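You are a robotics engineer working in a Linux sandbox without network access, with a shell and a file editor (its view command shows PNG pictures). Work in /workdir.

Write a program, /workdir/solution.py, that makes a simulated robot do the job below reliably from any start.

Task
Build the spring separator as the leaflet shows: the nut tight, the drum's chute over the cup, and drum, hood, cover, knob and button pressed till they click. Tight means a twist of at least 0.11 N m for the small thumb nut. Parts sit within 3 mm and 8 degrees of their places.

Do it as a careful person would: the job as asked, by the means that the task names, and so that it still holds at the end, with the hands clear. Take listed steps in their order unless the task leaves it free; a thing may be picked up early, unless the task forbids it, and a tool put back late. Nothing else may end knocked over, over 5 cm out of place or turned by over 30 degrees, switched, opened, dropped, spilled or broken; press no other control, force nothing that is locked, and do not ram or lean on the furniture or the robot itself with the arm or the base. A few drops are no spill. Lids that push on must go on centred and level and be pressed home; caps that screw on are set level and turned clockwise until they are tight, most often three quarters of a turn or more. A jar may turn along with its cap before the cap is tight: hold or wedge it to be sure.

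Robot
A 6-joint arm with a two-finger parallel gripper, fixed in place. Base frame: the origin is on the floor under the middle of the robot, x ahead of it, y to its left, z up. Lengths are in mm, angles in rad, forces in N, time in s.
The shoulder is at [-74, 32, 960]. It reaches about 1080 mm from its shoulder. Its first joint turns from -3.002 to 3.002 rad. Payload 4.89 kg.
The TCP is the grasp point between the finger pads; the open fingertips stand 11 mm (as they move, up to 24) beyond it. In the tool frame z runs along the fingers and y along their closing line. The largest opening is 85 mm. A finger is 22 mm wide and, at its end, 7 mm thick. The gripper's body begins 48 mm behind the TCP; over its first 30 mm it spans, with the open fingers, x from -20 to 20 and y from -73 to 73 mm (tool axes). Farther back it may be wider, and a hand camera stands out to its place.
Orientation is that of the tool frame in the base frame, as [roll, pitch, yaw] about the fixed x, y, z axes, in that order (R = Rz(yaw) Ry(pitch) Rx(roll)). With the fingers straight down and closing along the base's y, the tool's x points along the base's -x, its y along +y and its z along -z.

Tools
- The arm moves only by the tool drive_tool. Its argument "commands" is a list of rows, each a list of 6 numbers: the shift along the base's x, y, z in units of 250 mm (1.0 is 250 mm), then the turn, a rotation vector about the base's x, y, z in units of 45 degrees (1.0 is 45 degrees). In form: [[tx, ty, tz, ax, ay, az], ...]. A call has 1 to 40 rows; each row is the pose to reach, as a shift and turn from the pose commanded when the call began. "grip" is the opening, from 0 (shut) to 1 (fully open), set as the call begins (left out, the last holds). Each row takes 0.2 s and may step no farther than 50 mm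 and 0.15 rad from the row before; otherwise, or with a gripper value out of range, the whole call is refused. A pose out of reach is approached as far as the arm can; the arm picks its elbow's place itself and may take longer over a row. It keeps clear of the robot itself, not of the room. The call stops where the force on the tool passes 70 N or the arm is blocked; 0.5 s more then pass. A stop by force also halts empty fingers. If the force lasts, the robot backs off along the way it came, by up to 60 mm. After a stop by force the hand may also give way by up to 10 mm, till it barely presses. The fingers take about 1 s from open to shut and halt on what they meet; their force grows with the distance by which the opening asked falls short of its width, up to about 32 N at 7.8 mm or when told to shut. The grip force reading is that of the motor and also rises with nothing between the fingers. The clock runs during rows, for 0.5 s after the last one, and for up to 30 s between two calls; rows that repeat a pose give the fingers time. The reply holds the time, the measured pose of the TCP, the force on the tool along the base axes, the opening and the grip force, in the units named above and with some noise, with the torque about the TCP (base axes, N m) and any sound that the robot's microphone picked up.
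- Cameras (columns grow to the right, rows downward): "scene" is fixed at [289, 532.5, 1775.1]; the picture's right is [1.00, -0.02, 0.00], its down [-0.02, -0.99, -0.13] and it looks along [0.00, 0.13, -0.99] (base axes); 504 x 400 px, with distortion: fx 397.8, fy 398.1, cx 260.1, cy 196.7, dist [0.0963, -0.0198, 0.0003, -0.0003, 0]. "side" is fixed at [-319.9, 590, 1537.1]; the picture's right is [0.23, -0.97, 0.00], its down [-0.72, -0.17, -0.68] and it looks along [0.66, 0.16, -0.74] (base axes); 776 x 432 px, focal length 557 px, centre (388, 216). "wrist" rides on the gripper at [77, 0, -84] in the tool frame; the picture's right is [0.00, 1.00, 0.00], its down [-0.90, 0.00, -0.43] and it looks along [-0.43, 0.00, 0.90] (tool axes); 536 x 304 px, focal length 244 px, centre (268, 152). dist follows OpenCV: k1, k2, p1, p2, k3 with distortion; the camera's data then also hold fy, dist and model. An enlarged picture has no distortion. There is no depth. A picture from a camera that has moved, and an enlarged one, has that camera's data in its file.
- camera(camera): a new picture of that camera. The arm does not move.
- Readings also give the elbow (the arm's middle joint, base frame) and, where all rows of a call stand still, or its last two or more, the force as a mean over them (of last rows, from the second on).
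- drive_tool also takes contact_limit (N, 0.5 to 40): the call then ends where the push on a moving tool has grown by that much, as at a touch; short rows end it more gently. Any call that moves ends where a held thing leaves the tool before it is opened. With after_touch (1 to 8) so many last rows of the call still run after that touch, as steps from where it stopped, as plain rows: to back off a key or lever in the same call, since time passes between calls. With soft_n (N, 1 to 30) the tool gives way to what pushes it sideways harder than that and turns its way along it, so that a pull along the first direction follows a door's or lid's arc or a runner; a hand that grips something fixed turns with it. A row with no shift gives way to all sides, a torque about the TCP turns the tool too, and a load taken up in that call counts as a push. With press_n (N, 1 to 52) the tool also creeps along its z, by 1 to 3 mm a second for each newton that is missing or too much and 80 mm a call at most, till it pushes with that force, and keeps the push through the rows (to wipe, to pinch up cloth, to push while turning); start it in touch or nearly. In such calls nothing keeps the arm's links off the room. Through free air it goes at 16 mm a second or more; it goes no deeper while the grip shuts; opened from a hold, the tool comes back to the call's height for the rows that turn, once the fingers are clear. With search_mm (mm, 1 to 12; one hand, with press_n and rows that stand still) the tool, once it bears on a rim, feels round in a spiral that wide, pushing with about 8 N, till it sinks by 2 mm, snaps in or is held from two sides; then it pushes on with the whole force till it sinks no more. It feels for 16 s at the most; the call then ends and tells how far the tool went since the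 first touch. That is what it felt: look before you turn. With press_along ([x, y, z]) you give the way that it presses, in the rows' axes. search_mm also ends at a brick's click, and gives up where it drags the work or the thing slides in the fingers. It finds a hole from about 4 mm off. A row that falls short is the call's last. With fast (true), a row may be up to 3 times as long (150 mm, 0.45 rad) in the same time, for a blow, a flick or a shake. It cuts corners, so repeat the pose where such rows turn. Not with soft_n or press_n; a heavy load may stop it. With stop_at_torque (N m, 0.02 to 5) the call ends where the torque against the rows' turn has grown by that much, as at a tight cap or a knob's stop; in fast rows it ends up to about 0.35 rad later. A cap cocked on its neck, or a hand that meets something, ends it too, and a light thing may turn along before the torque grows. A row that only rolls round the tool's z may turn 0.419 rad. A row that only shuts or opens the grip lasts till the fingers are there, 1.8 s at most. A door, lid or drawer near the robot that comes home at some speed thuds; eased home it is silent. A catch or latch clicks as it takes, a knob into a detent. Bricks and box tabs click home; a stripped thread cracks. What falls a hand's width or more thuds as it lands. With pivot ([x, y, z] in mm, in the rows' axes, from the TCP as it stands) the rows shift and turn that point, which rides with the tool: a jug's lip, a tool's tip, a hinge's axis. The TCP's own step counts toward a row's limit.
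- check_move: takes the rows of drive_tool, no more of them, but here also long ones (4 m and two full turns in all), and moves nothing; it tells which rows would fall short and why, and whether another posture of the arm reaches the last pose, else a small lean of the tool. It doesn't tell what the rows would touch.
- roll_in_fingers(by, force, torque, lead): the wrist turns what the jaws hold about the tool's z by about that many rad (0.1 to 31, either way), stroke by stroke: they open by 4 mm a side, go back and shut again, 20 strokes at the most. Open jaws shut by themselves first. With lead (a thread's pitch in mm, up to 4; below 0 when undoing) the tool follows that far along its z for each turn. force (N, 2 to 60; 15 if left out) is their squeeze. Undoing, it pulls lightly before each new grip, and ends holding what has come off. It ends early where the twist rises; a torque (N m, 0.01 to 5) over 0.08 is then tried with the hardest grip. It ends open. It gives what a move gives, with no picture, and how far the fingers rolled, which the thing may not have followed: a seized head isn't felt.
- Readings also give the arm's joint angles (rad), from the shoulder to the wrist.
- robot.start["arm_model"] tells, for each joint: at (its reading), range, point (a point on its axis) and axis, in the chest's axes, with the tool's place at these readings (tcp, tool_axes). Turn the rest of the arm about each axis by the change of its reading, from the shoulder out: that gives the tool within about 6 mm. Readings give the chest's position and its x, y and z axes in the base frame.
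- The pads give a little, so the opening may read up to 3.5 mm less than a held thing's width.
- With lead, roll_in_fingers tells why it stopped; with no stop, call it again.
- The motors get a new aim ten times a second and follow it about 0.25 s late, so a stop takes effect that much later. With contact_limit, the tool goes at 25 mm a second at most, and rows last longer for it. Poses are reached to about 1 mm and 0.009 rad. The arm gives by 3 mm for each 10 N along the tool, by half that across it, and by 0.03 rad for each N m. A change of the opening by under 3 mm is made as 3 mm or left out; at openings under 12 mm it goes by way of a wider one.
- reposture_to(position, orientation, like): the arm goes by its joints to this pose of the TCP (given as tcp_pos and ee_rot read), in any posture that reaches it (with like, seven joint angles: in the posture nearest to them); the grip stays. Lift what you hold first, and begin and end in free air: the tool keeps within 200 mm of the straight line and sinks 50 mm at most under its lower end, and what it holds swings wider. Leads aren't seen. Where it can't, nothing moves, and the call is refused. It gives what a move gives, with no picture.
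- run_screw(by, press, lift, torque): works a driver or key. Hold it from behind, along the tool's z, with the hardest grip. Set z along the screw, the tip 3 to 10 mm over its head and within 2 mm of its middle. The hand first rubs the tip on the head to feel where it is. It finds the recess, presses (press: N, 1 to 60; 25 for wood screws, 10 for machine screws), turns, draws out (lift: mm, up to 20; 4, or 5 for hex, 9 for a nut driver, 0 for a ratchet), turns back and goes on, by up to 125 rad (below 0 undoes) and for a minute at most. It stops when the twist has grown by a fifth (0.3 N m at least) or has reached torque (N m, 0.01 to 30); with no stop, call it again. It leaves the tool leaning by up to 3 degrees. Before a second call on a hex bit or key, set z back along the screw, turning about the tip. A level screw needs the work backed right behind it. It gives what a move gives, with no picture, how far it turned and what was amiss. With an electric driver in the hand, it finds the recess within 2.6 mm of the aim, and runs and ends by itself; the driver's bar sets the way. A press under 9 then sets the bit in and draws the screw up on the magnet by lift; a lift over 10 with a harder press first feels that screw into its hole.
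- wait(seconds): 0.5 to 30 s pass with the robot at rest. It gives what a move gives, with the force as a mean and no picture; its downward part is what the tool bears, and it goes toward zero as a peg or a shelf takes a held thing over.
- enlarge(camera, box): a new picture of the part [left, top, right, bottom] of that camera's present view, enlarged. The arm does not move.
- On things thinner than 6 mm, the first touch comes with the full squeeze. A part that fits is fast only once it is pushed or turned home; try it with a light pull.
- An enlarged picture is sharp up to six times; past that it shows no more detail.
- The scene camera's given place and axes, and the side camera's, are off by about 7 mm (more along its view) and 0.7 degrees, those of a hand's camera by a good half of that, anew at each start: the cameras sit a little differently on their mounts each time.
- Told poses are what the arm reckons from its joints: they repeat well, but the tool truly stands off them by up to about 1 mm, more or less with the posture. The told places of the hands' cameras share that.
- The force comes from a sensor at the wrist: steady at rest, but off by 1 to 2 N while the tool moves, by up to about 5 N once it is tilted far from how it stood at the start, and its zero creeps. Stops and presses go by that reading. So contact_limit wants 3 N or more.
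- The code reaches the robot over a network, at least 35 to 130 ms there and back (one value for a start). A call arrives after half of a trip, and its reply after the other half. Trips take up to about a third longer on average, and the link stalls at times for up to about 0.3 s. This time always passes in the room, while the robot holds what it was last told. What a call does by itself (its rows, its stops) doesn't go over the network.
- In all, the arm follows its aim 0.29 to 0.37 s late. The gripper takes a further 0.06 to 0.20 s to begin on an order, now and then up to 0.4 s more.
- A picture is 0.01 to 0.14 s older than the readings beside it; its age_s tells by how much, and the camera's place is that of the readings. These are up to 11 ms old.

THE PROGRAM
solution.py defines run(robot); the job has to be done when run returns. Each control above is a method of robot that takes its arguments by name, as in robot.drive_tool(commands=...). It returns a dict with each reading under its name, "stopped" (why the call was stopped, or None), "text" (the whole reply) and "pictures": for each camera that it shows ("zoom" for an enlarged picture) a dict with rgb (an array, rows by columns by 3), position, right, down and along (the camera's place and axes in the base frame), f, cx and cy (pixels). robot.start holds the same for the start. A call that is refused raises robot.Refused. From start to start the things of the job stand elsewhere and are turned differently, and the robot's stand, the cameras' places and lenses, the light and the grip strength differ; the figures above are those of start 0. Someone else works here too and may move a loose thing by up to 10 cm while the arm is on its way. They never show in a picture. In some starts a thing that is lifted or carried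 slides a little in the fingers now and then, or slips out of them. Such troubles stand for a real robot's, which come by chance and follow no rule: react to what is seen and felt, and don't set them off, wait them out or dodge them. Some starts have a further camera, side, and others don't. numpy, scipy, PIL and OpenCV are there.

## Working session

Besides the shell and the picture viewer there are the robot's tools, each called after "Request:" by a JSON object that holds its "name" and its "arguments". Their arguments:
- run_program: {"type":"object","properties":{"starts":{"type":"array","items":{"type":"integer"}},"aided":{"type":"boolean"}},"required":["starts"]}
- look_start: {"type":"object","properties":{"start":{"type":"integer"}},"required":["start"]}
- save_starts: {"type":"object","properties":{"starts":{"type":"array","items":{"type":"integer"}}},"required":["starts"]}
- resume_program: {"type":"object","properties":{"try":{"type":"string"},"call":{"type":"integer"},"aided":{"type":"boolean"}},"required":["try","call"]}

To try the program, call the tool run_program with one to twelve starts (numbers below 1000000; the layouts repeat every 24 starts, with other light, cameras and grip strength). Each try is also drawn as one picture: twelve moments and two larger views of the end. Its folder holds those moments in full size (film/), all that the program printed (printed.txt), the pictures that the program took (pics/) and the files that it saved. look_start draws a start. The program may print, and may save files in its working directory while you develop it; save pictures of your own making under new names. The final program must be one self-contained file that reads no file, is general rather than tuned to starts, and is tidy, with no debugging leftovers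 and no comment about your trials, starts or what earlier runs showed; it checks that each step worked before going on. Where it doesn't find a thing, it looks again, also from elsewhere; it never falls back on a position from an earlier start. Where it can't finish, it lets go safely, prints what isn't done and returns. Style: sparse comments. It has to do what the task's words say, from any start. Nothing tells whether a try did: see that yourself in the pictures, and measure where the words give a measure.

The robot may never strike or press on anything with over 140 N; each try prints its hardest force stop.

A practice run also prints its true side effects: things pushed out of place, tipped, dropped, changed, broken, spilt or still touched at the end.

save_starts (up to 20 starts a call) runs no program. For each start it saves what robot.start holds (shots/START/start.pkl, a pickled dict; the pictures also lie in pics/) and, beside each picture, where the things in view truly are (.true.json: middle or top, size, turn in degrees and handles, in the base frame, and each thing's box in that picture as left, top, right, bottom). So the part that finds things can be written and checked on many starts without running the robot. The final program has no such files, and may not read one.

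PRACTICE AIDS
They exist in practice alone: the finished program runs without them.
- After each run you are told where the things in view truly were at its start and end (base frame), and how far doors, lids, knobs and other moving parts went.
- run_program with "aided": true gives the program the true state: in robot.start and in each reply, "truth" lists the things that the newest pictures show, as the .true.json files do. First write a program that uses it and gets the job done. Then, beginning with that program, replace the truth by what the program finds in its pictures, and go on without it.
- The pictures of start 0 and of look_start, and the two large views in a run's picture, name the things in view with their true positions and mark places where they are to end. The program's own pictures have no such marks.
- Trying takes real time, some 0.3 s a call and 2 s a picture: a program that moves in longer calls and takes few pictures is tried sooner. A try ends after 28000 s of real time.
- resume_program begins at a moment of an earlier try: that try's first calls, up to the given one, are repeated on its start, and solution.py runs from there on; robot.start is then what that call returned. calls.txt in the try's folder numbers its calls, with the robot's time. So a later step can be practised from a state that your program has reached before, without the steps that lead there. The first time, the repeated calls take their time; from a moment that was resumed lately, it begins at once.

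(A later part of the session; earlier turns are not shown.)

```bash
cd /workdir && cat src/a_geom.py src/b_vision.py
```

```text
"""Builds the spring separator: finds each part, fits its outline, places it and checks it."""
from copy import copy
from functools import cached_property

import cv2
import numpy as np
from scipy.optimize import linear_sum_assignment
from scipy.spatial.transform import Rotation

X, Y, Z = np.eye(3)
PI = np.pi
ALL_WAYS = np.arange(36) * PI / 18


class Trouble(Exception):
    """A step did not work; it may be tried again."""


# ---------------------------------------------------------------- poses

def unit(v):
    return v / np.maximum(np.linalg.norm(v, axis=-1, keepdims=True), 1e-9)


def wrap(a, period=2 * PI):
    return (a + period / 2) % period - period / 2


def turn(v):
    return Rotation.from_rotvec(v).as_matrix()


def turn_between(a, b):
    axis = np.cross(a, b)
    return turn(unit(axis) * np.arctan2(np.linalg.norm(axis), a @ b))


def pose(p=(0, 0, 0), R=np.eye(3)):
    T = np.eye(4)
    T[:3, :3], T[:3, 3] = R, p
    return T


def inverse(T):
    return pose(-T[:3, :3].T @ T[:3, 3], T[:3, :3].T)


def apply(T, points):
    return np.asarray(points, float) @ T[:3, :3].T + T[:3, 3]


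def shifted(T, by):
    return pose(T[:3, 3] + by, T[:3, :3])


def spin_between(A, B):
    return Rotation.from_matrix(B[:3, :3] @ A[:3, :3].T).as_rotvec()


def between(A, B, share):
    return pose(A[:3, 3] + (B[:3, 3] - A[:3, 3]) * share, turn(spin_between(A, B) * share) @ A[:3, :3])


def apart(a, b):
    """The distance between two points as seen from above."""
    return np.linalg.norm(a[:2] - b[:2])


def spun(T, angles):
    """The pose turned about the vertical through its origin."""
    return [pose(T[:3, 3], turn(Z * a) @ T[:3, :3]) for a in angles]


def is_upright(T):
    return T[2, 2] > .65


def is_on_end(T):
    return abs(T[2, 2]) > .65


def heading(v):
    return np.arctan2(v[1], v[0])


def level(a):
    return np.array([np.cos(a), np.sin(a), 0.])


def angle(a, b):
    return np.arccos(np.clip(a @ b, -1, 1))


def tool_axes(yaw, tilt=0.):
    """The camera's side faces yaw; with tilt > 0 the fingers point that way too."""
    return turn(Z * yaw) @ np.diag([1., -1, -1]) @ turn(Y * tilt)


def reach_out(width):
    """How far the fingertips stand beyond the TCP."""
    return np.interp(width, [0, 22, 34, 44, 52, 60, 68, 76, 85],
                     [24.3, 24.6, 24.2, 23.2, 22, 20.4, 18.2, 15.4, 11.6])


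# ---------------------------------------------------------------- shapes (mm, origin under the middle)

def circle(r, z, x=0., y=0., n=48):
    a = np.arange(n) * 2 * PI / n
    return np.c_[x + r * np.cos(a), y + r * np.sin(a), np.full(n, float(z))]


def lathe(profile, x=0., y=0.):
    return np.vstack([circle(r, z, x, y) for r, z in profile])


def block(xs, ys, zs, bevel=0.):
    corners = np.array([[x, y, z] for x in xs for y in ys for z in zs], float)
    if not bevel:
        return corners
    inward = -np.sign(corners - corners.mean(0)) * bevel
    return np.vstack([corners + inward * k for k in [*(1 - np.eye(3)), np.full(3, .42)]])


def square(hx, hy, z, x=0., y=0.):
    return np.array([[x - hx, y - hy, z], [x + hx, y - hy, z], [x + hx, y + hy, z], [x - hx, y + hy, z]], float)


def wall(a, b, top):
    return np.array([[*a, .3], [*b, .3], [*b, top], [*a, top]])


class Shape:
    """Convex solids, whose outlines are seen, and edge loops with the side they face (None: outward)."""

    def __init__(self, solids, loops=(), clear=(), piled=False):
        self.solids, self.loops, self.clear, self.piled = solids, loops, clear, piled
        self.bodies = [*solids, *clear]
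        self.points = np.vstack(self.bodies)
        low, high = self.points.min(0), self.points.max(0)
        self.height = high[2]
        self.middle = Z * (low[2] + high[2]) / 2
        self.span = 2 * np.linalg.norm(self.points - self.middle, axis=1).max()

    def at(self, T):
        return [apply(T, body) for body in self.bodies]


SPINDLE, CUP_RING, HOLDER = (-62., 5.), (6.1, 5.1), (78.4, 18.15)
RUN_PIN, SPEED_PIN = (28.2, -43.), (78.4, -42.05)
WELLS = [(78.4, 1.85), (78.4, 34.45)]
DECK = 41.6


def on_deck(profile, at):
    return lathe([(r, DECK + z) for r, z in profile], *at)


PIN = [(3, 0), (3, 8.4), (2, 9.4)]
BASE = Shape(
    [block((-110, 110), (-60, 60), (1.5, DECK), 2.4),
     on_deck([(26.1, 0), (26.1, 4.7)], CUP_RING),
     block((61.55, 95.25), (-14.85, 51.15), (DECK, DECK + 13.3)),
     on_deck(PIN, RUN_PIN), on_deck(PIN, SPEED_PIN),
     on_deck([(6, 0), (6, 9.1), (5, 10.1)], SPINDLE),
     block((-64.95, -59.05), (2.05, 7.95), (DECK + 10, DECK + 23.6)),
     on_deck([(3, 23.6), (3, 34.7), (2, 35.7)], SPINDLE)],
    [(circle(23.2, DECK + 4.7, *CUP_RING), Z), (circle(2, DECK + 35.7, *SPINDLE), Z),
     *[(circle(2, DECK + 9.4, *pin), Z) for pin in (RUN_PIN, SPEED_PIN)],
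     *[(circle(14.25, DECK + 13.3, *well), Z) for well in WELLS]],
    piled=True)


def round_shape(profiles, tops=(), bottoms=()):
    return Shape([lathe(p) for p in profiles],
                 [(circle(r, z), Z) for r, z in tops] + [(circle(r, z), -Z) for r, z in bottoms])


CHUTE = apply(pose((32.3, 0, 60), turn(Y * .36)), block((0, 21.7), (-10.2, 10.2), (-8, 0)))
CORNERS = square(20.8, 36.8, 0)[:, :2]

SHAPES = {
    'disc': round_shape([[(25.5, 0), (25.5, 8.4), (23.85, 10)]], [(6.5, 10)], [(7, 0)]),
    'rotor': Shape([lathe([(21.9, 1), (21.9, 5)]), lathe([(8.35, 0), (8.35, 14.25)]),
                    block((-21.45, 21.45), (-1.92, 1.92), (5, 11)),
                    block((-1.92, 1.92), (-21.45, 21.45), (5, 11))],
                   [(square(3.6, 3.6, 14.25), Z), (circle(8.35, 14.25), Z), (square(3.6, 3.6, 0), -Z)]),
    'nut': round_shape([[(10.85, 4), (11.35, 4.5), (11.35, 13), (10.85, 14)], [(7.2, 0), (7.2, 4)]],
                       [(3.25, 14)], [(3.25, 0), (7, 0)]),
    'battery': Shape([lathe([(13.03, 0), (13.03, 46.9), (12.03, 48.1)]), lathe([(3.3, 48.1), (3.3, 50)])],
                     [(circle(12.03, 48.1), Z), (circle(13, 32.4), None), (circle(13, 46.6), None)]),
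    'button': round_shape([[(8.53, 0), (8.53, 13.1), (7, 14.6)]], [(7, 14.6)], [(3.2, 0)]),
    'knob': round_shape([[(11, 0), (11, 16.15), (9.52, 17.6)]], [(9.52, 17.6)], [(3.2, 0)]),
    'cover': Shape([block((-21, 21), (-37, 37), (0, 54), .8)],
                   [(square(20.6, 36.6, 54), Z), (square(20.6, 36.6, 0), -Z), (square(17.8, 33.8, 0), -Z),
                    *[(wall(a, b, 51), unit(np.r_[a + b, 0])) for a, b in zip(CORNERS, np.roll(CORNERS, 1, 0))]]),
    'cup': round_shape([[(22.33, .5), (22.33, 35.5), (21.4, 36)]], [(19.3, 36)]),
    'drum': Shape([CHUTE], [(circle(r, z), side) for r in (26.33, 29.52) for z, side in ((0, -Z), (72, Z))],
                  [lathe([(29.52, 0), (29.52, 72)])]),
    'ring': round_shape([[(29.55, 8), (29.55, 17.1), (28.55, 18.1)], [(24.6, 0), (25.6, 1), (25.6, 8)]],
                        [(20.45, 18.1)], [(20.45, 0)]),
    'hood': round_shape([[(29.5, 8), (29.5, 19.05), (28.5, 20.05)], [(18.8, 0), (19.8, 1), (19.8, 8)]],
                        [(11.63, 20.05)], [(11.65, 0), (19, 0)]),
    'hopper': round_shape([[(15.8, 12), (25.15, 27.3), (25.15, 36.6)], [(11.1, 0), (11.1, 12)]],
                          [(22, 36.6), (25.15, 36.6)], [(8, 0), (11, 0)]),
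}
SHAPES['base'] = BASE


def strayed(A, B):
    """How far two poses of the base differ at its corners, as seen from above."""
    return max(apart(a, b) for a, b in zip(*(apply(T, square(110, 60, 0)) for T in (A, B))))


def kind_of(name):
    return name.split()[-1]


def shape_of(name):
    return SHAPES[kind_of(name)]


def pad(width, side):
    a = np.linspace(0, PI / 2, 6)
    tip = reach_out(width)
    edge = [(k * (6.15 + 4.75 * np.cos(b)), tip - 4.75 * (1 - np.sin(b))) for k in (-1, 1) for b in a]
    edge += [(10.9, tip - 38), (-10.9, tip - 38)]
    return np.array([(x, side * (width / 2 + y), z) for x, z in edge for y in (0, 6.55)])


def finger_back(width, side):
    tip, half = reach_out(width), width / 2
    return np.vstack([block((-9, 9), (side * (half + 6), side * (half + 14)), (tip - 30, tip - 5)),
                      block((-18, 18), (side * half, side * (half + 32)), (tip - 60, tip - 42))])


# ---------------------------------------------------------------- pictures and outline fitting

WOOD = np.float32([.235, -.24, 0])


class View:
    """One picture with its camera's pose (columns: right, down, along)."""

    def __init__(self, picture, T=None):
        self.rgb = np.ascontiguousarray(picture['rgb'])
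        self.f = picture['f']
        self.centre = np.array([picture['cx'], picture['cy']]) - .5
        self.size = np.array(self.rgb.shape[1::-1])
        axes = np.stack([picture[k] for k in ('right', 'down', 'along')], 1)
        self.told = pose(picture['position'], Rotation.from_matrix(axes).as_matrix())
        self.T = self.told if T is None else T
        if np.any(picture.get('dist', 0)):
            K = np.array([[self.f, 0, self.centre[0]], [0, picture.get('fy', self.f), self.centre[1]], [0, 0, 1]])
            plain = K.copy()
            plain[1, 1] = self.f
            self.rgb = cv2.undistort(self.rgb, K, np.asarray(picture['dist'], float), None, plain)
        lab = cv2.cvtColor(self.rgb.astype(np.float32) / 255, cv2.COLOR_RGB2Lab)
        self.lab = cv2.GaussianBlur(lab * np.float32([1, 1.4, 1.4]), (0, 0), .8)
        self.hand = []
        self.blurs, self.paints = {}, {}

    @property
    def eye(self):
        return self.T[:3, 3]

    @cached_property
    def tint(self):
        """Per pixel: red against green, blue against green, and lightness; balanced on the table's wood."""
        r, g, b = np.moveaxis(np.log(cv2.GaussianBlur(np.float32(self.rgb), (0, 0), .8) + 8), -1, 0)
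        tint = np.stack([r - g, b - g, (r + g + b) / 3], -1)
        some = tint[::4, ::4].reshape(-1, 3)
        wood = np.float32([.28, -.27, np.median(some[:, 2])])
        for within in (.16, .11, .07, .05):
            near = np.linalg.norm(some[:, :2] - wood[:2], axis=1) < within
            if near.mean() > .04:
                wood = np.median(some[near], 0)
        return tint - wood + WOOD

    @cached_property
    def colours(self):
        """Hue (degrees), saturation and lightness."""
        u, v, light = np.moveaxis(self.tint, -1, 0)
        return np.degrees(np.arctan2(v, u)), np.hypot(u, v), light

    def blurred(self, by):
        if by not in self.blurs:
            self.blurs[by] = cv2.GaussianBlur(self.lab, (0, 0), by)
        return self.blurs[by]

    def mask(self, solids, grow=0):
        """The pixels that the solids cover."""
        mask = np.zeros(self.rgb.shape[:2], np.uint8)
        for solid in solids:
            uv = np.clip(self.project(solid), -2e4, 2e4)
            cv2.fillConvexPoly(mask, np.int32(np.round(uv[hull_order(uv)])), 1)
        return cv2.dilate(mask, np.ones((2 * grow + 1,) * 2)) > 0

    def project(self, points):
        q = (points - self.eye) @ self.T[:3, :3]
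        return q[..., :2] / np.maximum(q[..., 2:], 1.) * self.f + self.centre

    def scale(self, point):
        return self.f / max((point - self.eye) @ self.T[:3, 2], 1.)

    def holds(self, uv, border=3):
        u, v = uv[..., 0], uv[..., 1]
        return (u > border) & (v > border) & (u < self.size[0] - 1 - border) & (v < self.size[1] - 1 - border)

    def pull(self, points, normals):
        """How far each point moves along its normal in the picture, per mm in the room."""
        q = (points - self.eye) @ self.T[:3, :3]
        g = np.c_[normals, -(normals * q[:, :2]).sum(1) / q[:, 2]] * (self.f / q[:, 2:])
        return g @ self.T[:3, :3].T

    def contrast(self, uv, normals, reach, step=.5):
        """The edge strength along each normal, from -reach to reach px."""
        s = np.arange(-reach - 1, reach + 1 + step / 2, step)
        along = np.c_[-normals[:, 1], normals[:, 0]]
        at = uv[:, None] + normals[:, None] * s[None, :, None]
        colour = sum(sample(self.lab, at + k * along[:, None]) for k in (-1.5, 0, 1.5)) / 3
        n = int(round(1 / step))
        return s[n:-n], np.linalg.norm(colour[:, 2 * n:] - colour[:, :-2 * n], axis=2) / 2


def sample(image, uv):
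    uv = np.float32(uv)
    flat = uv if uv.ndim == 3 else uv[None]
    out = cv2.remap(image, flat[..., 0], flat[..., 1], cv2.INTER_LINEAR, borderMode=cv2.BORDER_REPLICATE)
    return out if uv.ndim == 3 else out[0]


def hull_order(uv):
    return cv2.convexHull(np.float32(uv), returnPoints=False)[:, 0]


def depth_in(hull, uv):
    """How far inside a convex polygon the points lie, in px."""
    side = unit(np.roll(hull, -1, 0) - hull)
    return (side[:, 0] * (uv[:, 1:] - hull[:, 1]) - side[:, 1] * (uv[:, :1] - hull[:, 0])).min(1)


def trace(view, points, step):
    """Evenly spaced samples along a closed line: their places in the room and normals in the picture."""
    uv = view.project(points)
    side = np.roll(uv, -1, 0) - uv
    length = np.maximum(np.linalg.norm(side, axis=1), 1e-6)
    ends = np.r_[0, np.cumsum(length)]
    s = np.arange(step / 2, ends[-1], max(step, ends[-1] / 160))
    i = np.searchsorted(ends, s, 'right') - 1
    t = ((s - ends[i]) / length[i])[:, None]
    return points[i] * (1 - t) + np.roll(points, -1, 0)[i] * t, side[i, ::-1] * [1, -1] / length[i, None]


def outline(view, shape, T, blockers=(), step=4.):
    """The shape's edges that the view should show."""
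    rims = [s[hull_order(view.project(s))] for s in shape.at(T)]
    hulls = [view.project(r) for r in rims[:len(shape.solids)]]
    points, normals = [], []
    for i, rim in enumerate(rims):
        p, n = trace(view, rim, step)
        uv, keep = view.project(p), np.ones(len(p), bool)
        for j, hull in enumerate(hulls):
            if j != i and not (shape.piled and j == 0):
                keep &= depth_in(hull, uv) < -1
        points.append(p[keep])
        normals.append(n[keep])
    for loop, side in shape.loops:
        loop = apply(T, loop)
        p, n = trace(view, loop, step)
        facing = unit(p - loop.mean(0)) if side is None else T[:3, :3] @ side
        keep = (unit(view.eye - p) * facing).sum(1) > .15
        points.append(p[keep])
        normals.append(n[keep])
    points, normals = np.vstack(points), np.vstack(normals)
    uv = view.project(points)
    keep = view.holds(uv)
    for solid in [*blockers, *view.hand]:
        seen = view.project(solid)
        keep &= (depth_in(seen[hull_order(seen)], uv) < -2.5) | (points[:, 2] > solid[:, 2].max())
    return points[keep], normals[keep]


def find_edges(view, points, normals, reach):
    """Per sample, the offset in px of the clearest edge nearby, and its strength."""
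    s, g = view.contrast(view.project(points), normals, reach + 1)
    peak = (g[:, 1:-1] >= g[:, :-2]) & (g[:, 1:-1] > g[:, 2:])
    worth = peak * np.sqrt(g[:, 1:-1]) * np.exp(-(s[1:-1] / reach) ** 2)
    j, i = worth.argmax(1) + 1, np.arange(len(points))
    a, b, c = g[i, j - 1], g[i, j], g[i, j + 1]
    fine = np.clip(.5 * (a - c) / np.minimum(a - 2 * b + c, -1e-6), -1, 1)
    return s[j] + fine * .5, b * (worth.max(1) > 0)


def edge_terms(view, shape, T, blockers, reach):
    points, normals = outline(view, shape, T, blockers)
    if len(points) < 8:
        return np.zeros((0, 3)), np.zeros((0, 3)), np.zeros(0), np.zeros(0)
    offset, strength = find_edges(view, points, normals, reach)
    weight = (strength > .7) / (1 + (offset / max(reach / 3, .7)) ** 2)
    return points, view.pull(points, normals), offset, weight


def borne_out(view, shape, T, blockers=(), within=1.6):
    """For each of the shape's edge samples, how strongly the picture shows it."""
    points, normals = outline(view, shape, T, blockers)
    if len(points) < 10:
        return np.zeros(10)
    offset, strength = find_edges(view, points, normals, 2 * within + 1)
    return strength * (abs(offset) < within)


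def support(view, shape, T, blockers=(), within=1.6):
    return float(np.mean(borne_out(view, shape, T, blockers, within) > .7))


def slide_search(view, shape, T, ways, span, blockers=(), step=None):
    """The shift along the ways, within span mm, that lays the outline on the strongest edges."""
    scale = view.scale(T[:3, 3])
    step = step or max(1.5 / scale, span / 25)
    coarse = max(1., round(step * scale / .75) / 2)
    points, normals = outline(view, shape, T, blockers, 4 * coarse)
    if len(points) < 10:
        return T, 0.
    grid = np.arange(-span, span + step / 2, step)
    shifts = np.stack(np.meshgrid(*[grid] * len(ways)), -1).reshape(-1, len(ways)) @ np.array(ways)
    q = np.float32((points - view.eye) @ view.T[:3, :3]) + np.float32(shifts @ view.T[:3, :3])[:, None]
    at = q[..., :2] * (view.f / np.maximum(q[..., 2:], 1)) + np.float32(view.centre)
    lab, across = view.blurred(.7 * coarse), np.float32(normals * coarse)
    change = sample(lab, at + across) - sample(lab, at - across)
    g = np.sqrt(np.einsum('ijk,ijk->ij', change, change))
    score = (g / (g + 6) * view.holds(at)).mean(1)
    best = score.argmax()
    return shifted(T, shifts[best]), float(score[best])


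def refine(views, shape, T, spread, frame=np.eye(3), blockers=(), reaches=(8, 5, 3, 2, 2)):
    """Fits a pose. spread: how far it may move (mm) and turn (rad) along the frame's axes."""
    spread = np.asarray(spread, float)
    moved = np.zeros(6)
    for reach in reaches:
        pivot = apply(T, shape.middle)
        A, b = np.eye(6), -moved
        for view in views:
            points, g, offset, weight = edge_terms(view, shape, T, blockers, reach)
            J = np.c_[g @ frame, np.cross(points - pivot, g) @ frame] * spread
            weight = weight * .15
            A, b = A + J.T @ (J * weight[:, None]), b + J.T @ (offset * weight)
        step = np.linalg.solve(A, b)
        moved += step
        step = step * spread
        T = pose(pivot + frame @ step[:3], turn(frame @ step[3:])) @ pose(-pivot) @ T
    return T


def locate_base(view, T, span, hidden=(), lift=15):
    """Fits the base to one view, from a guess that may be off by span mm, lift mm in height and a few degrees."""
    found = [slide_search(view, BASE, S, [X, Y], span, hidden) for S in spun(T, np.radians([0, -2, 2, -4, 4]))]
    T = max(found, key=lambda pair: pair[1])[0]
    return refine([view], BASE, T, [8, 8, lift, 0, 0, .05], blockers=hidden, reaches=(12, 10, 8, 5, 3))


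def mount_step(mount, base, sightings):
    """One step of the joint fit of camera mount and base. sightings: (view, on the base?, edge terms)."""
    prior = np.array([4, 4, 4, .008, .008, .008, 20, 20, 20, .1])
    off = inverse(Arm.MOUNT) @ mount
    A = np.diag(prior ** -2.)
    b = -np.r_[off[:3, 3], Rotation.from_matrix(off[:3, :3]).as_rotvec(), np.zeros(4)] / prior ** 2
    for view, on_base, (points, g, offset, weight) in sightings:
        R = view.T[:3, :3]
        J = np.c_[-g @ R, -np.cross(points - view.eye, g) @ R,
                  g * on_base, np.cross(points - base[:3, 3], g)[:, 2] * on_base]
        weight = weight * .15
        A, b = A + J.T @ (J * weight[:, None]), b + J.T @ (offset * weight)
    step = np.linalg.solve(A, b)
    mount = mount @ pose(step[:3], turn(step[3:6]))
    for view, _, _ in sightings:
        view.T = view.tool @ mount
    return mount, pose(base[:3, 3] + step[6:9], turn(Z * step[9]) @ base[:3, :3])


def point_terms(view, points, uv):
    """Like edge_terms, for points whose places in the picture are known."""
    twice = np.repeat(points, 2, 0)
    g = view.pull(twice, np.tile(np.eye(2), (len(points), 1)))
    return twice, g, (uv - view.project(points)).ravel(), np.ones(len(twice))


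def clearest(view, shape, poses):
    return max(poses, key=lambda T: np.minimum(borne_out(view, shape, T, within=1), 4).mean())


def fit_pads(view):
    """How well the open fingertips are seen; some of their corners, and where these are in the picture."""
    pads, axes = Shape([pad(view.width, side) for side in (-1, 1)]), view.tool[:3, :3]
    view.hand = [apply(view.tool, block(*span)) for side in (-1, 1) for span in
                 [((-12, 12), (side * 49.7, side * 70), (-30, 6)), ((-20, 20), (side * 40, side * 70), (-50, -16))]]
    found = [slide_search(view, pads, shifted(view.tool, axes @ (.6, y, z)), [axes[:, 2], axes[:, 0] / 2], 4, step=.4)
             for y in (-1.2, -.6, 0, .6, 1.2) for z in (-14, -7, 0, 7, 14)]
    seen = clearest(view, pads, [refine([view], pads, T, [1, 1, 2, 0, 0, .004], axes, reaches=(4, 3, 2, 2))
                                 for T, _ in found])
    corners = pads.points[::8]
    return support(view, pads, seen), apply(view.tool, corners), view.project(apply(seen, corners))


def fit_mount(views, tips, base):
    """Fits the hand camera's mount and the base's pose together. tips: a view of the open fingers."""
    mount, body, marks = Arm.MOUNT, BASE.solids[0], []
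    for view in views:
        view.T = view.tool @ mount
        heights = (-10, 0, 10) if marks else range(-36, 37, 12)
        base = clearest(view, BASE, [locate_base(view, shifted(base, Z * z), 36) for z in heights])
        marks.append(view.project(apply(base, body)))
    for reach in (0, 0, 6, 4, 3, 3):
        mount, base = mount_step(mount, base, [
            (view, 1, edge_terms(view, BASE, base, (), reach) if reach else point_terms(view, apply(base, body), uv))
            for view, uv in zip(views, marks)])
    # Rolling the hand tells all but the camera's height, which the fingertips give.
    tips.T = tips.tool @ mount
    quality, corners, marks = fit_pads(tips)
    for reach in (6, 3, 2):
        mount, base = mount_step(mount, base, [(tips, 0, point_terms(tips, corners, marks))] + [
            (view, 1, edge_terms(view, BASE, base, (), reach)) for view in views])
    return mount, base, min(quality, *(support(view, BASE, base) for view in views))
```

```bash
cd /workdir && cat src/c_arm.py src/d_room.py
```

```text
# ---------------------------------------------------------------- the arm

class Kinematics:
    """Closed-form kinematics of the arm in its elbow-up posture."""

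    def __init__(self, start):
        model = start['arm_model']
        used = [0, 1, 3, 4, 5, 6]
        point = np.array(model['point'])[used]
        axis = np.array(model['axis'])[used]
        self.range = np.array(model['range'])[used]
        self.origin = point[0] + np.array(start['chest position'])

        def across(a, b):
            return np.linalg.norm(np.cross(b - a, axis[1]))
        self.upper, self.fore = across(point[1], point[2]), across(point[2], point[3])
        self.side = (point[4] - point[0]) @ axis[1]
        self.fore_side = (point[3] - point[0]) @ axis[1]
        self.link = abs((point[5] - point[4]) @ axis[4])
        self.hand = abs((np.array(model['tcp']) - point[4]) @ axis[5])

    def joints(self, T):
        """Joint angles for poses, and the reach that is left over (mm; below 0: out of reach)."""
        x, z = T[..., :3, 0], T[..., :3, 2]
        wrist = T[..., :3, 3] - self.hand * z - self.origin
        far = np.maximum(np.hypot(wrist[..., 0], wrist[..., 1]), self.side + 1)
        q1 = np.arctan2(wrist[..., 1], wrist[..., 0]) - np.arcsin(self.side / far)
        out = np.stack([np.cos(q1), np.sin(q1), 0 * q1], -1)
        left = np.cross(Z, out)
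        u = unit(np.cross(z, left))
        end = wrist - self.link * u
        r, h = (end * out).sum(-1), end[..., 2]
        d = np.hypot(r, h)
        q3 = np.arccos(np.clip((d * d - self.upper ** 2 - self.fore ** 2) / (2 * self.upper * self.fore), -1, 1))
        q2 = np.arctan2(r, h) - np.arctan2(self.fore * np.sin(q3), self.upper + self.fore * np.cos(q3))
        q4 = q2 + q3 + np.arctan2(u[..., 2], (u * out).sum(-1))
        q5 = np.arccos(np.clip((z * left).sum(-1), -1, 1))
        q6 = np.arctan2((x * np.cross(u, z)).sum(-1), -(x * u).sum(-1))
        q = np.stack([q1, q2, q3, q4, q5, q6], -1)
        within = np.all((q > self.range[:, 0] + .06) & (q < self.range[:, 1] - .06), -1) & (np.sin(q5) > .35)
        spare = self.upper + self.fore - d
        return q, np.where(within | (spare < 2), spare, -50.)

    def chain(self, q):
        """The tool's pose and the centres of elbow and wrist joints."""
        out = level(q[0])
        left = np.cross(Z, out)
        pitch = q[3] - q[1] - q[2]
        u = out * np.cos(pitch) + Z * np.sin(pitch)
        elbow = self.origin + self.fore_side * left + self.upper * (out * np.sin(q[1]) + Z * np.cos(q[1]))
        first = elbow + self.fore * (out * np.sin(q[1] + q[2]) + Z * np.cos(q[1] + q[2]))
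        second = first + (self.side - self.fore_side) * left
        third = second + self.link * u
        z = left * np.cos(q[4]) + np.cross(left, u) * np.sin(q[4])
        x = -u * np.cos(q[5]) + np.cross(u, z) * np.sin(q[5])
        return pose(third + self.hand * z, np.stack([x, np.cross(z, x), z], 1)), (elbow, first, second, third)

    def balls(self, T):
        """Balls (x, y, z, radius) that cover forearm and wrist."""
        _, (elbow, first, second, third) = self.chain(self.joints(T)[0])
        left, u = unit(second - first), unit(third - second)
        centres = [elbow + (first - elbow) * t for t in np.linspace(0, 1, 8)]
        centres += [first - 25 * left, (first + second) / 2, second, second - 25 * u, (second + third) / 2, third]
        return np.c_[centres, np.full(len(centres), 54.)]


def hand_balls(width):
    """Balls (x, y, z, radius) that cover fingers, gripper and camera, in the tool frame."""
    tip, half = reach_out(width), width / 2
    balls = []
    for s in (-1, 1):
        balls += [(x, s * (half + 3.3), tip - d, 3.5) for x in (-7.5, -2.5, 2.5, 7.5) for d in (3.5, 9, 15, 22, 29, 35)]
        balls += [(x, s * (half + 9.5), tip - d, 5) for x in (-4, 4) for d in (10, 17, 24, 32)]
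        knuckle = np.array([0, s * (half + 21), tip - 50])
        top = np.array([0, s * np.interp(width, [0, 44, 85], [54, 61, 63]), np.interp(width, [0, 85], [-65, -88])])
        balls += [(*(knuckle + (top - knuckle) * t + X * x), 12) for t in (0, .33, .67, 1) for x in (-6, 6)]
        balls += [(x, s * (half + 7), tip - 48, 9) for x in (-11, 0, 11)]
        balls += [(0, s * 22, -76, 25)]
    balls += [(0, 0, -z, 42) for z in (112, 135, 160, 185, 210)]
    balls += [(-40, 0, -z, 21) for z in (98, 112)] + [(84, 0, -100, 24), (55, 0, -113, 14)]
    return np.array(balls)


def placed_balls(T, balls):
    return np.c_[apply(T, balls[:, :3]), balls[:, 3]]


class Arm:
    """Moves the tool and keeps track of the commanded pose."""
    MOUNT = pose((77.2, 0, -84.45), turn(-Y * np.radians(25.5)) @ turn(Z * PI / 2))

    def __init__(self, robot):
        self.robot = robot
        self.kin = Kinematics(robot.start)
        self.reading = robot.start
        self.aim, self.calm = self.tool, 1
        self.sounds = ''
        self.mount = self.MOUNT
        told = View(robot.start['pictures']['wrist']).told
        self.offsets = [(told @ inverse(self.MOUNT))[:3, 3] - self.tool[:3, 3]]
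        self.lens = {name: View(picture) for name, picture in robot.start['pictures'].items()}

    @property
    def tool(self):
        return pose(self.reading['tcp_pos'], Rotation.from_euler('xyz', self.reading['ee_rot']).as_matrix())

    @property
    def width(self):
        return self.reading['gripper_width']

    def call(self, control, **arguments):
        try:
            return getattr(self.robot, control)(**arguments)
        except self.robot.Refused as refusal:
            raise Trouble(refusal) from None

    def act(self, control, **arguments):
        """Runs a control and keeps its readings; returns why it stopped, or None."""
        self.reading = self.call(control, **arguments)
        self.sounds += ' '.join(line for line in self.reading['text'].splitlines() if line.startswith('heard'))
        return self.reading['stopped']

    def follow(self, poses, **options):
        """Drives through the poses; returns why it stopped, or None."""
        while poses:
            start, rows = self.aim, []
            for T in poses[:40]:
                spin = spin_between(start, T)
                if rows and np.linalg.norm(spin) > 2.6:
                    break
                rows.append([float(v) for v in np.r_[(T[:3, 3] - start[:3, 3]) / 250, spin / (PI / 4)]])
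            stopped = self.act('drive_tool', commands=rows, **options)
            aim, poses = poses[len(rows) - 1], poses[len(rows):]
            miss = np.linalg.norm(self.tool[:3, 3] - aim[:3, 3])
            # Rows count from the commanded pose, which can only be told from where the tool stands.
            self.calm = 0 if stopped or miss > 1.6 or 'press_n' in options else self.calm + 1
            self.aim = between(aim, self.tool, max(1 / max(self.calm, 1), .2))
            if stopped or (miss > (9 if poses else 20) and 'press_n' not in options):
                return stopped or 'the arm fell short'
        return None

    def press(self, force, rows=4, **options):
        return self.follow([self.aim] * rows, press_n=force, press_along=[0., 0., -1.], **options)

    def roll(self, **options):
        self.act('roll_in_fingers', **options)
        self.aim, self.calm = self.tool, 0

    def line(self, T, step=40., start=None):
        start = self.aim if start is None else start
        steps = np.linalg.norm(T[:3, 3] - start[:3, 3]) / step, np.linalg.norm(spin_between(start, T)) / .13, 1
        n = int(np.ceil(max(steps)))
        return [between(start, T, k / n) for k in range(1, n + 1)]

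    def swing(self, start, T):
        """Poses along the straight way in joint space."""
        q0, q1 = self.kin.joints(start)[0], self.kin.joints(T)[0]
        fine = [self.kin.chain(q0 + (q1 - q0) * t)[0] for t in np.linspace(0, 1, 200)]
        poses, last = [], start
        for now, then in zip(fine[1:], fine[2:]):
            spin = np.arccos(np.clip((np.trace(then[:3, :3] @ last[:3, :3].T) - 1) / 2, -1, 1))
            if np.linalg.norm(then[:3, 3] - last[:3, 3]) > 40 or spin > .135:
                poses.append(now)
                last = now
        return poses + [T]

    def go(self, T, step=40., settle=1, **options):
        return self.follow(self.line(T, step) + [T] * settle, **options)

    def grip(self, width):
        return self.follow([self.aim], grip=float(np.clip(width / 85, 0, 1)))

    def bulk(self):
        """Solids that cover the arm and the hand as they stand."""
        balls = np.vstack([self.kin.balls(self.tool), placed_balls(self.tool, hand_balls(self.width))[::3]])
        return [ball[:3] + unit(block(*[(-1, 0, 1)] * 3)) * (ball[3] + 20) for ball in balls]

    def look(self, points=None, camera='wrist', margin=1.25):
        """A picture, enlarged to frame the points."""
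        lens = self.lens[camera]
        if camera == 'wrist':
            lens.T = self.tool @ self.mount
        box = None
        if points is not None:
            points = np.asarray(points, float).reshape(-1, 3)
            uv = np.clip(lens.project(points), 0, lens.size)
            low, high = uv.min(0), uv.max(0)
            share = max(((high - low) * margin / lens.size).max(), lens.scale(points.mean(0)) / 4.5)
            half = lens.size / 2 * np.clip(share, 1 / 6, 1)
            middle = np.clip((low + high) / 2, half, lens.size - half)
            box = [float(v) for v in np.clip(np.r_[middle - half, middle + half], 0, np.tile(lens.size, 2))]
        reply = self.call('enlarge', camera=camera, box=box) if box else self.call('camera', camera=camera)
        view = View(next(iter(reply['pictures'].values())))
        if camera != 'wrist':
            view.T = lens.T @ inverse(lens.told) @ view.told
            return view
        view.tool = view.told @ inverse(self.MOUNT)
        if len(self.offsets) < 5:
            self.offsets.append(view.tool[:3, 3] - self.tool[:3, 3])
        view.tool = shifted(view.tool, -np.mean(self.offsets, 0))
        view.T = view.tool @ self.mount
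        view.width = self.width
        view.hand = [apply(view.tool, solid(self.width, side)) for solid in (pad, finger_back) for side in (-1, 1)]
        return view


# ---------------------------------------------------------------- what is in the way

def prisms(shape, T):
    """Upright prisms (side normals, offsets, top) that hold the shape's solids."""
    flat = T[:3, 0] if abs(T[2, 2]) > .7 else T[:3, 2]
    normals = np.array([level(heading(flat) + k * PI / 8)[:2] for k in range(16)])
    return [(normals, (s[:, :2] @ normals.T).max(0), s[:, 2].max()) for s in shape.at(T)]


class Chart:
    """A grid over the table."""

    def __init__(self, middle, half, cell):
        self.low, self.cell = np.asarray(middle[:2]) - half, cell
        axis = np.arange(0, 2 * half, cell)
        self.xy = np.stack(np.meshgrid(axis, axis), -1) + self.low

    def points(self, z):
        return np.concatenate([self.xy, np.full(self.xy.shape[:2] + (1,), z)], -1)

    def index(self, points):
        return (np.asarray(points)[..., :2] - self.low) / self.cell

    def read(self, image, points):
        at = np.clip(np.round(self.index(points)).astype(int), 0, len(self.xy) - 1)
        return image[at[..., 1], at[..., 0]]


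class Room:
    """The table, the base, the parts, the leaflet and other people's things."""
    CLUTTER_TOP, LEAFLET_SLOPE = 50., np.radians(62)

    def __init__(self):
        self.table = self.base = None
        self.loose = {}
        self.built = {}
        self.chart = self.clutter = self.leaflet = self.edge = None

    def things(self, skip=None):
        yield BASE, self.base
        for name, T in self.built.items():
            if name != skip:
                yield shape_of(name), self.base @ T
        for name, T in self.loose.items():
            if name != skip:
                yield shape_of(name), T

    def bodies(self):
        return [body for shape, T in self.things() for body in shape.at(T)]

    def on_base(self, base, skip=None):
        """The solids of the built parts, for this pose of the base."""
        return [body for name, T in self.built.items() if name != skip for body in shape_of(name).at(base @ T)]

    def is_over_base(self, point):
        return bool(np.all(abs(apply(inverse(self.base), point)[:2]) < [110, 60]))

    def distance(self, point, skip=None):
        """How far the nearest known thing is from a point."""
        return min(np.hypot(max((normals @ point[:2] - offsets).max(), 0), max(point[2] - top, 0))
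                   for shape, T in self.things(skip) for normals, offsets, top in prisms(shape, T))

    def is_twin(self, name, T):
        """Whether another part of the same kind is known to be where this one seems to be."""
        return any(shape is shape_of(name) and apart(apply(P, shape.middle), apply(T, shape.middle)) < 12
                   for shape, P in self.things(name))

    def hiding(self, view, name, T):
        """The solids that may stand between the camera and a part."""
        points = apply(T, shape_of(name).points)
        middle, near = apply(T, shape_of(name).middle), []

        def away(solid, origin):
            return np.linalg.norm((solid - origin)[..., :2], axis=-1)
        for shape, P in self.things(name):
            for solid in (apply(P, s) for s in shape.solids):
                inside = away(solid, middle).max() < away(points, middle).max() + 1
                if not inside and away(solid, view.eye).min() < away(middle, view.eye):
                    near.append(solid)
        return near

    def gaps(self, balls, skip=None):
        """For sets of balls (..., n, 4), the least gaps: to known things, to their sides, and to foreign things."""
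        xy, z, r = balls[..., :2], balls[..., 2], balls[..., 3]
        lowest = (z - r).min()
        under = (z - r - self.table).min(-1)
        beside = np.full(under.shape, 99.)
        for shape, T in self.things(skip):
            for normals, offsets, top in prisms(shape, T):
                if top > lowest - 30:
                    out, over = (xy @ normals.T - offsets).max(-1), z - top
                    gap = np.where((out > 0) & (over > 0), np.hypot(out, over), np.maximum(out, over)) - r
                    under = np.minimum(under, gap.min(-1))
                    beside = np.minimum(beside, np.where(out > -r, gap, 99).min(-1))
        if self.chart is None:
            return under, beside, np.full(under.shape, 99.)
        height = z - self.table
        low = np.hypot(self.chart.read(self.clutter, xy), np.maximum(height - self.CLUTTER_TOP, 0))
        tall = height * np.cos(self.LEAFLET_SLOPE) + self.chart.read(self.leaflet, xy) * np.sin(self.LEAFLET_SLOPE)
        return under, beside, (np.minimum(low, tall) - r).min(-1)
```

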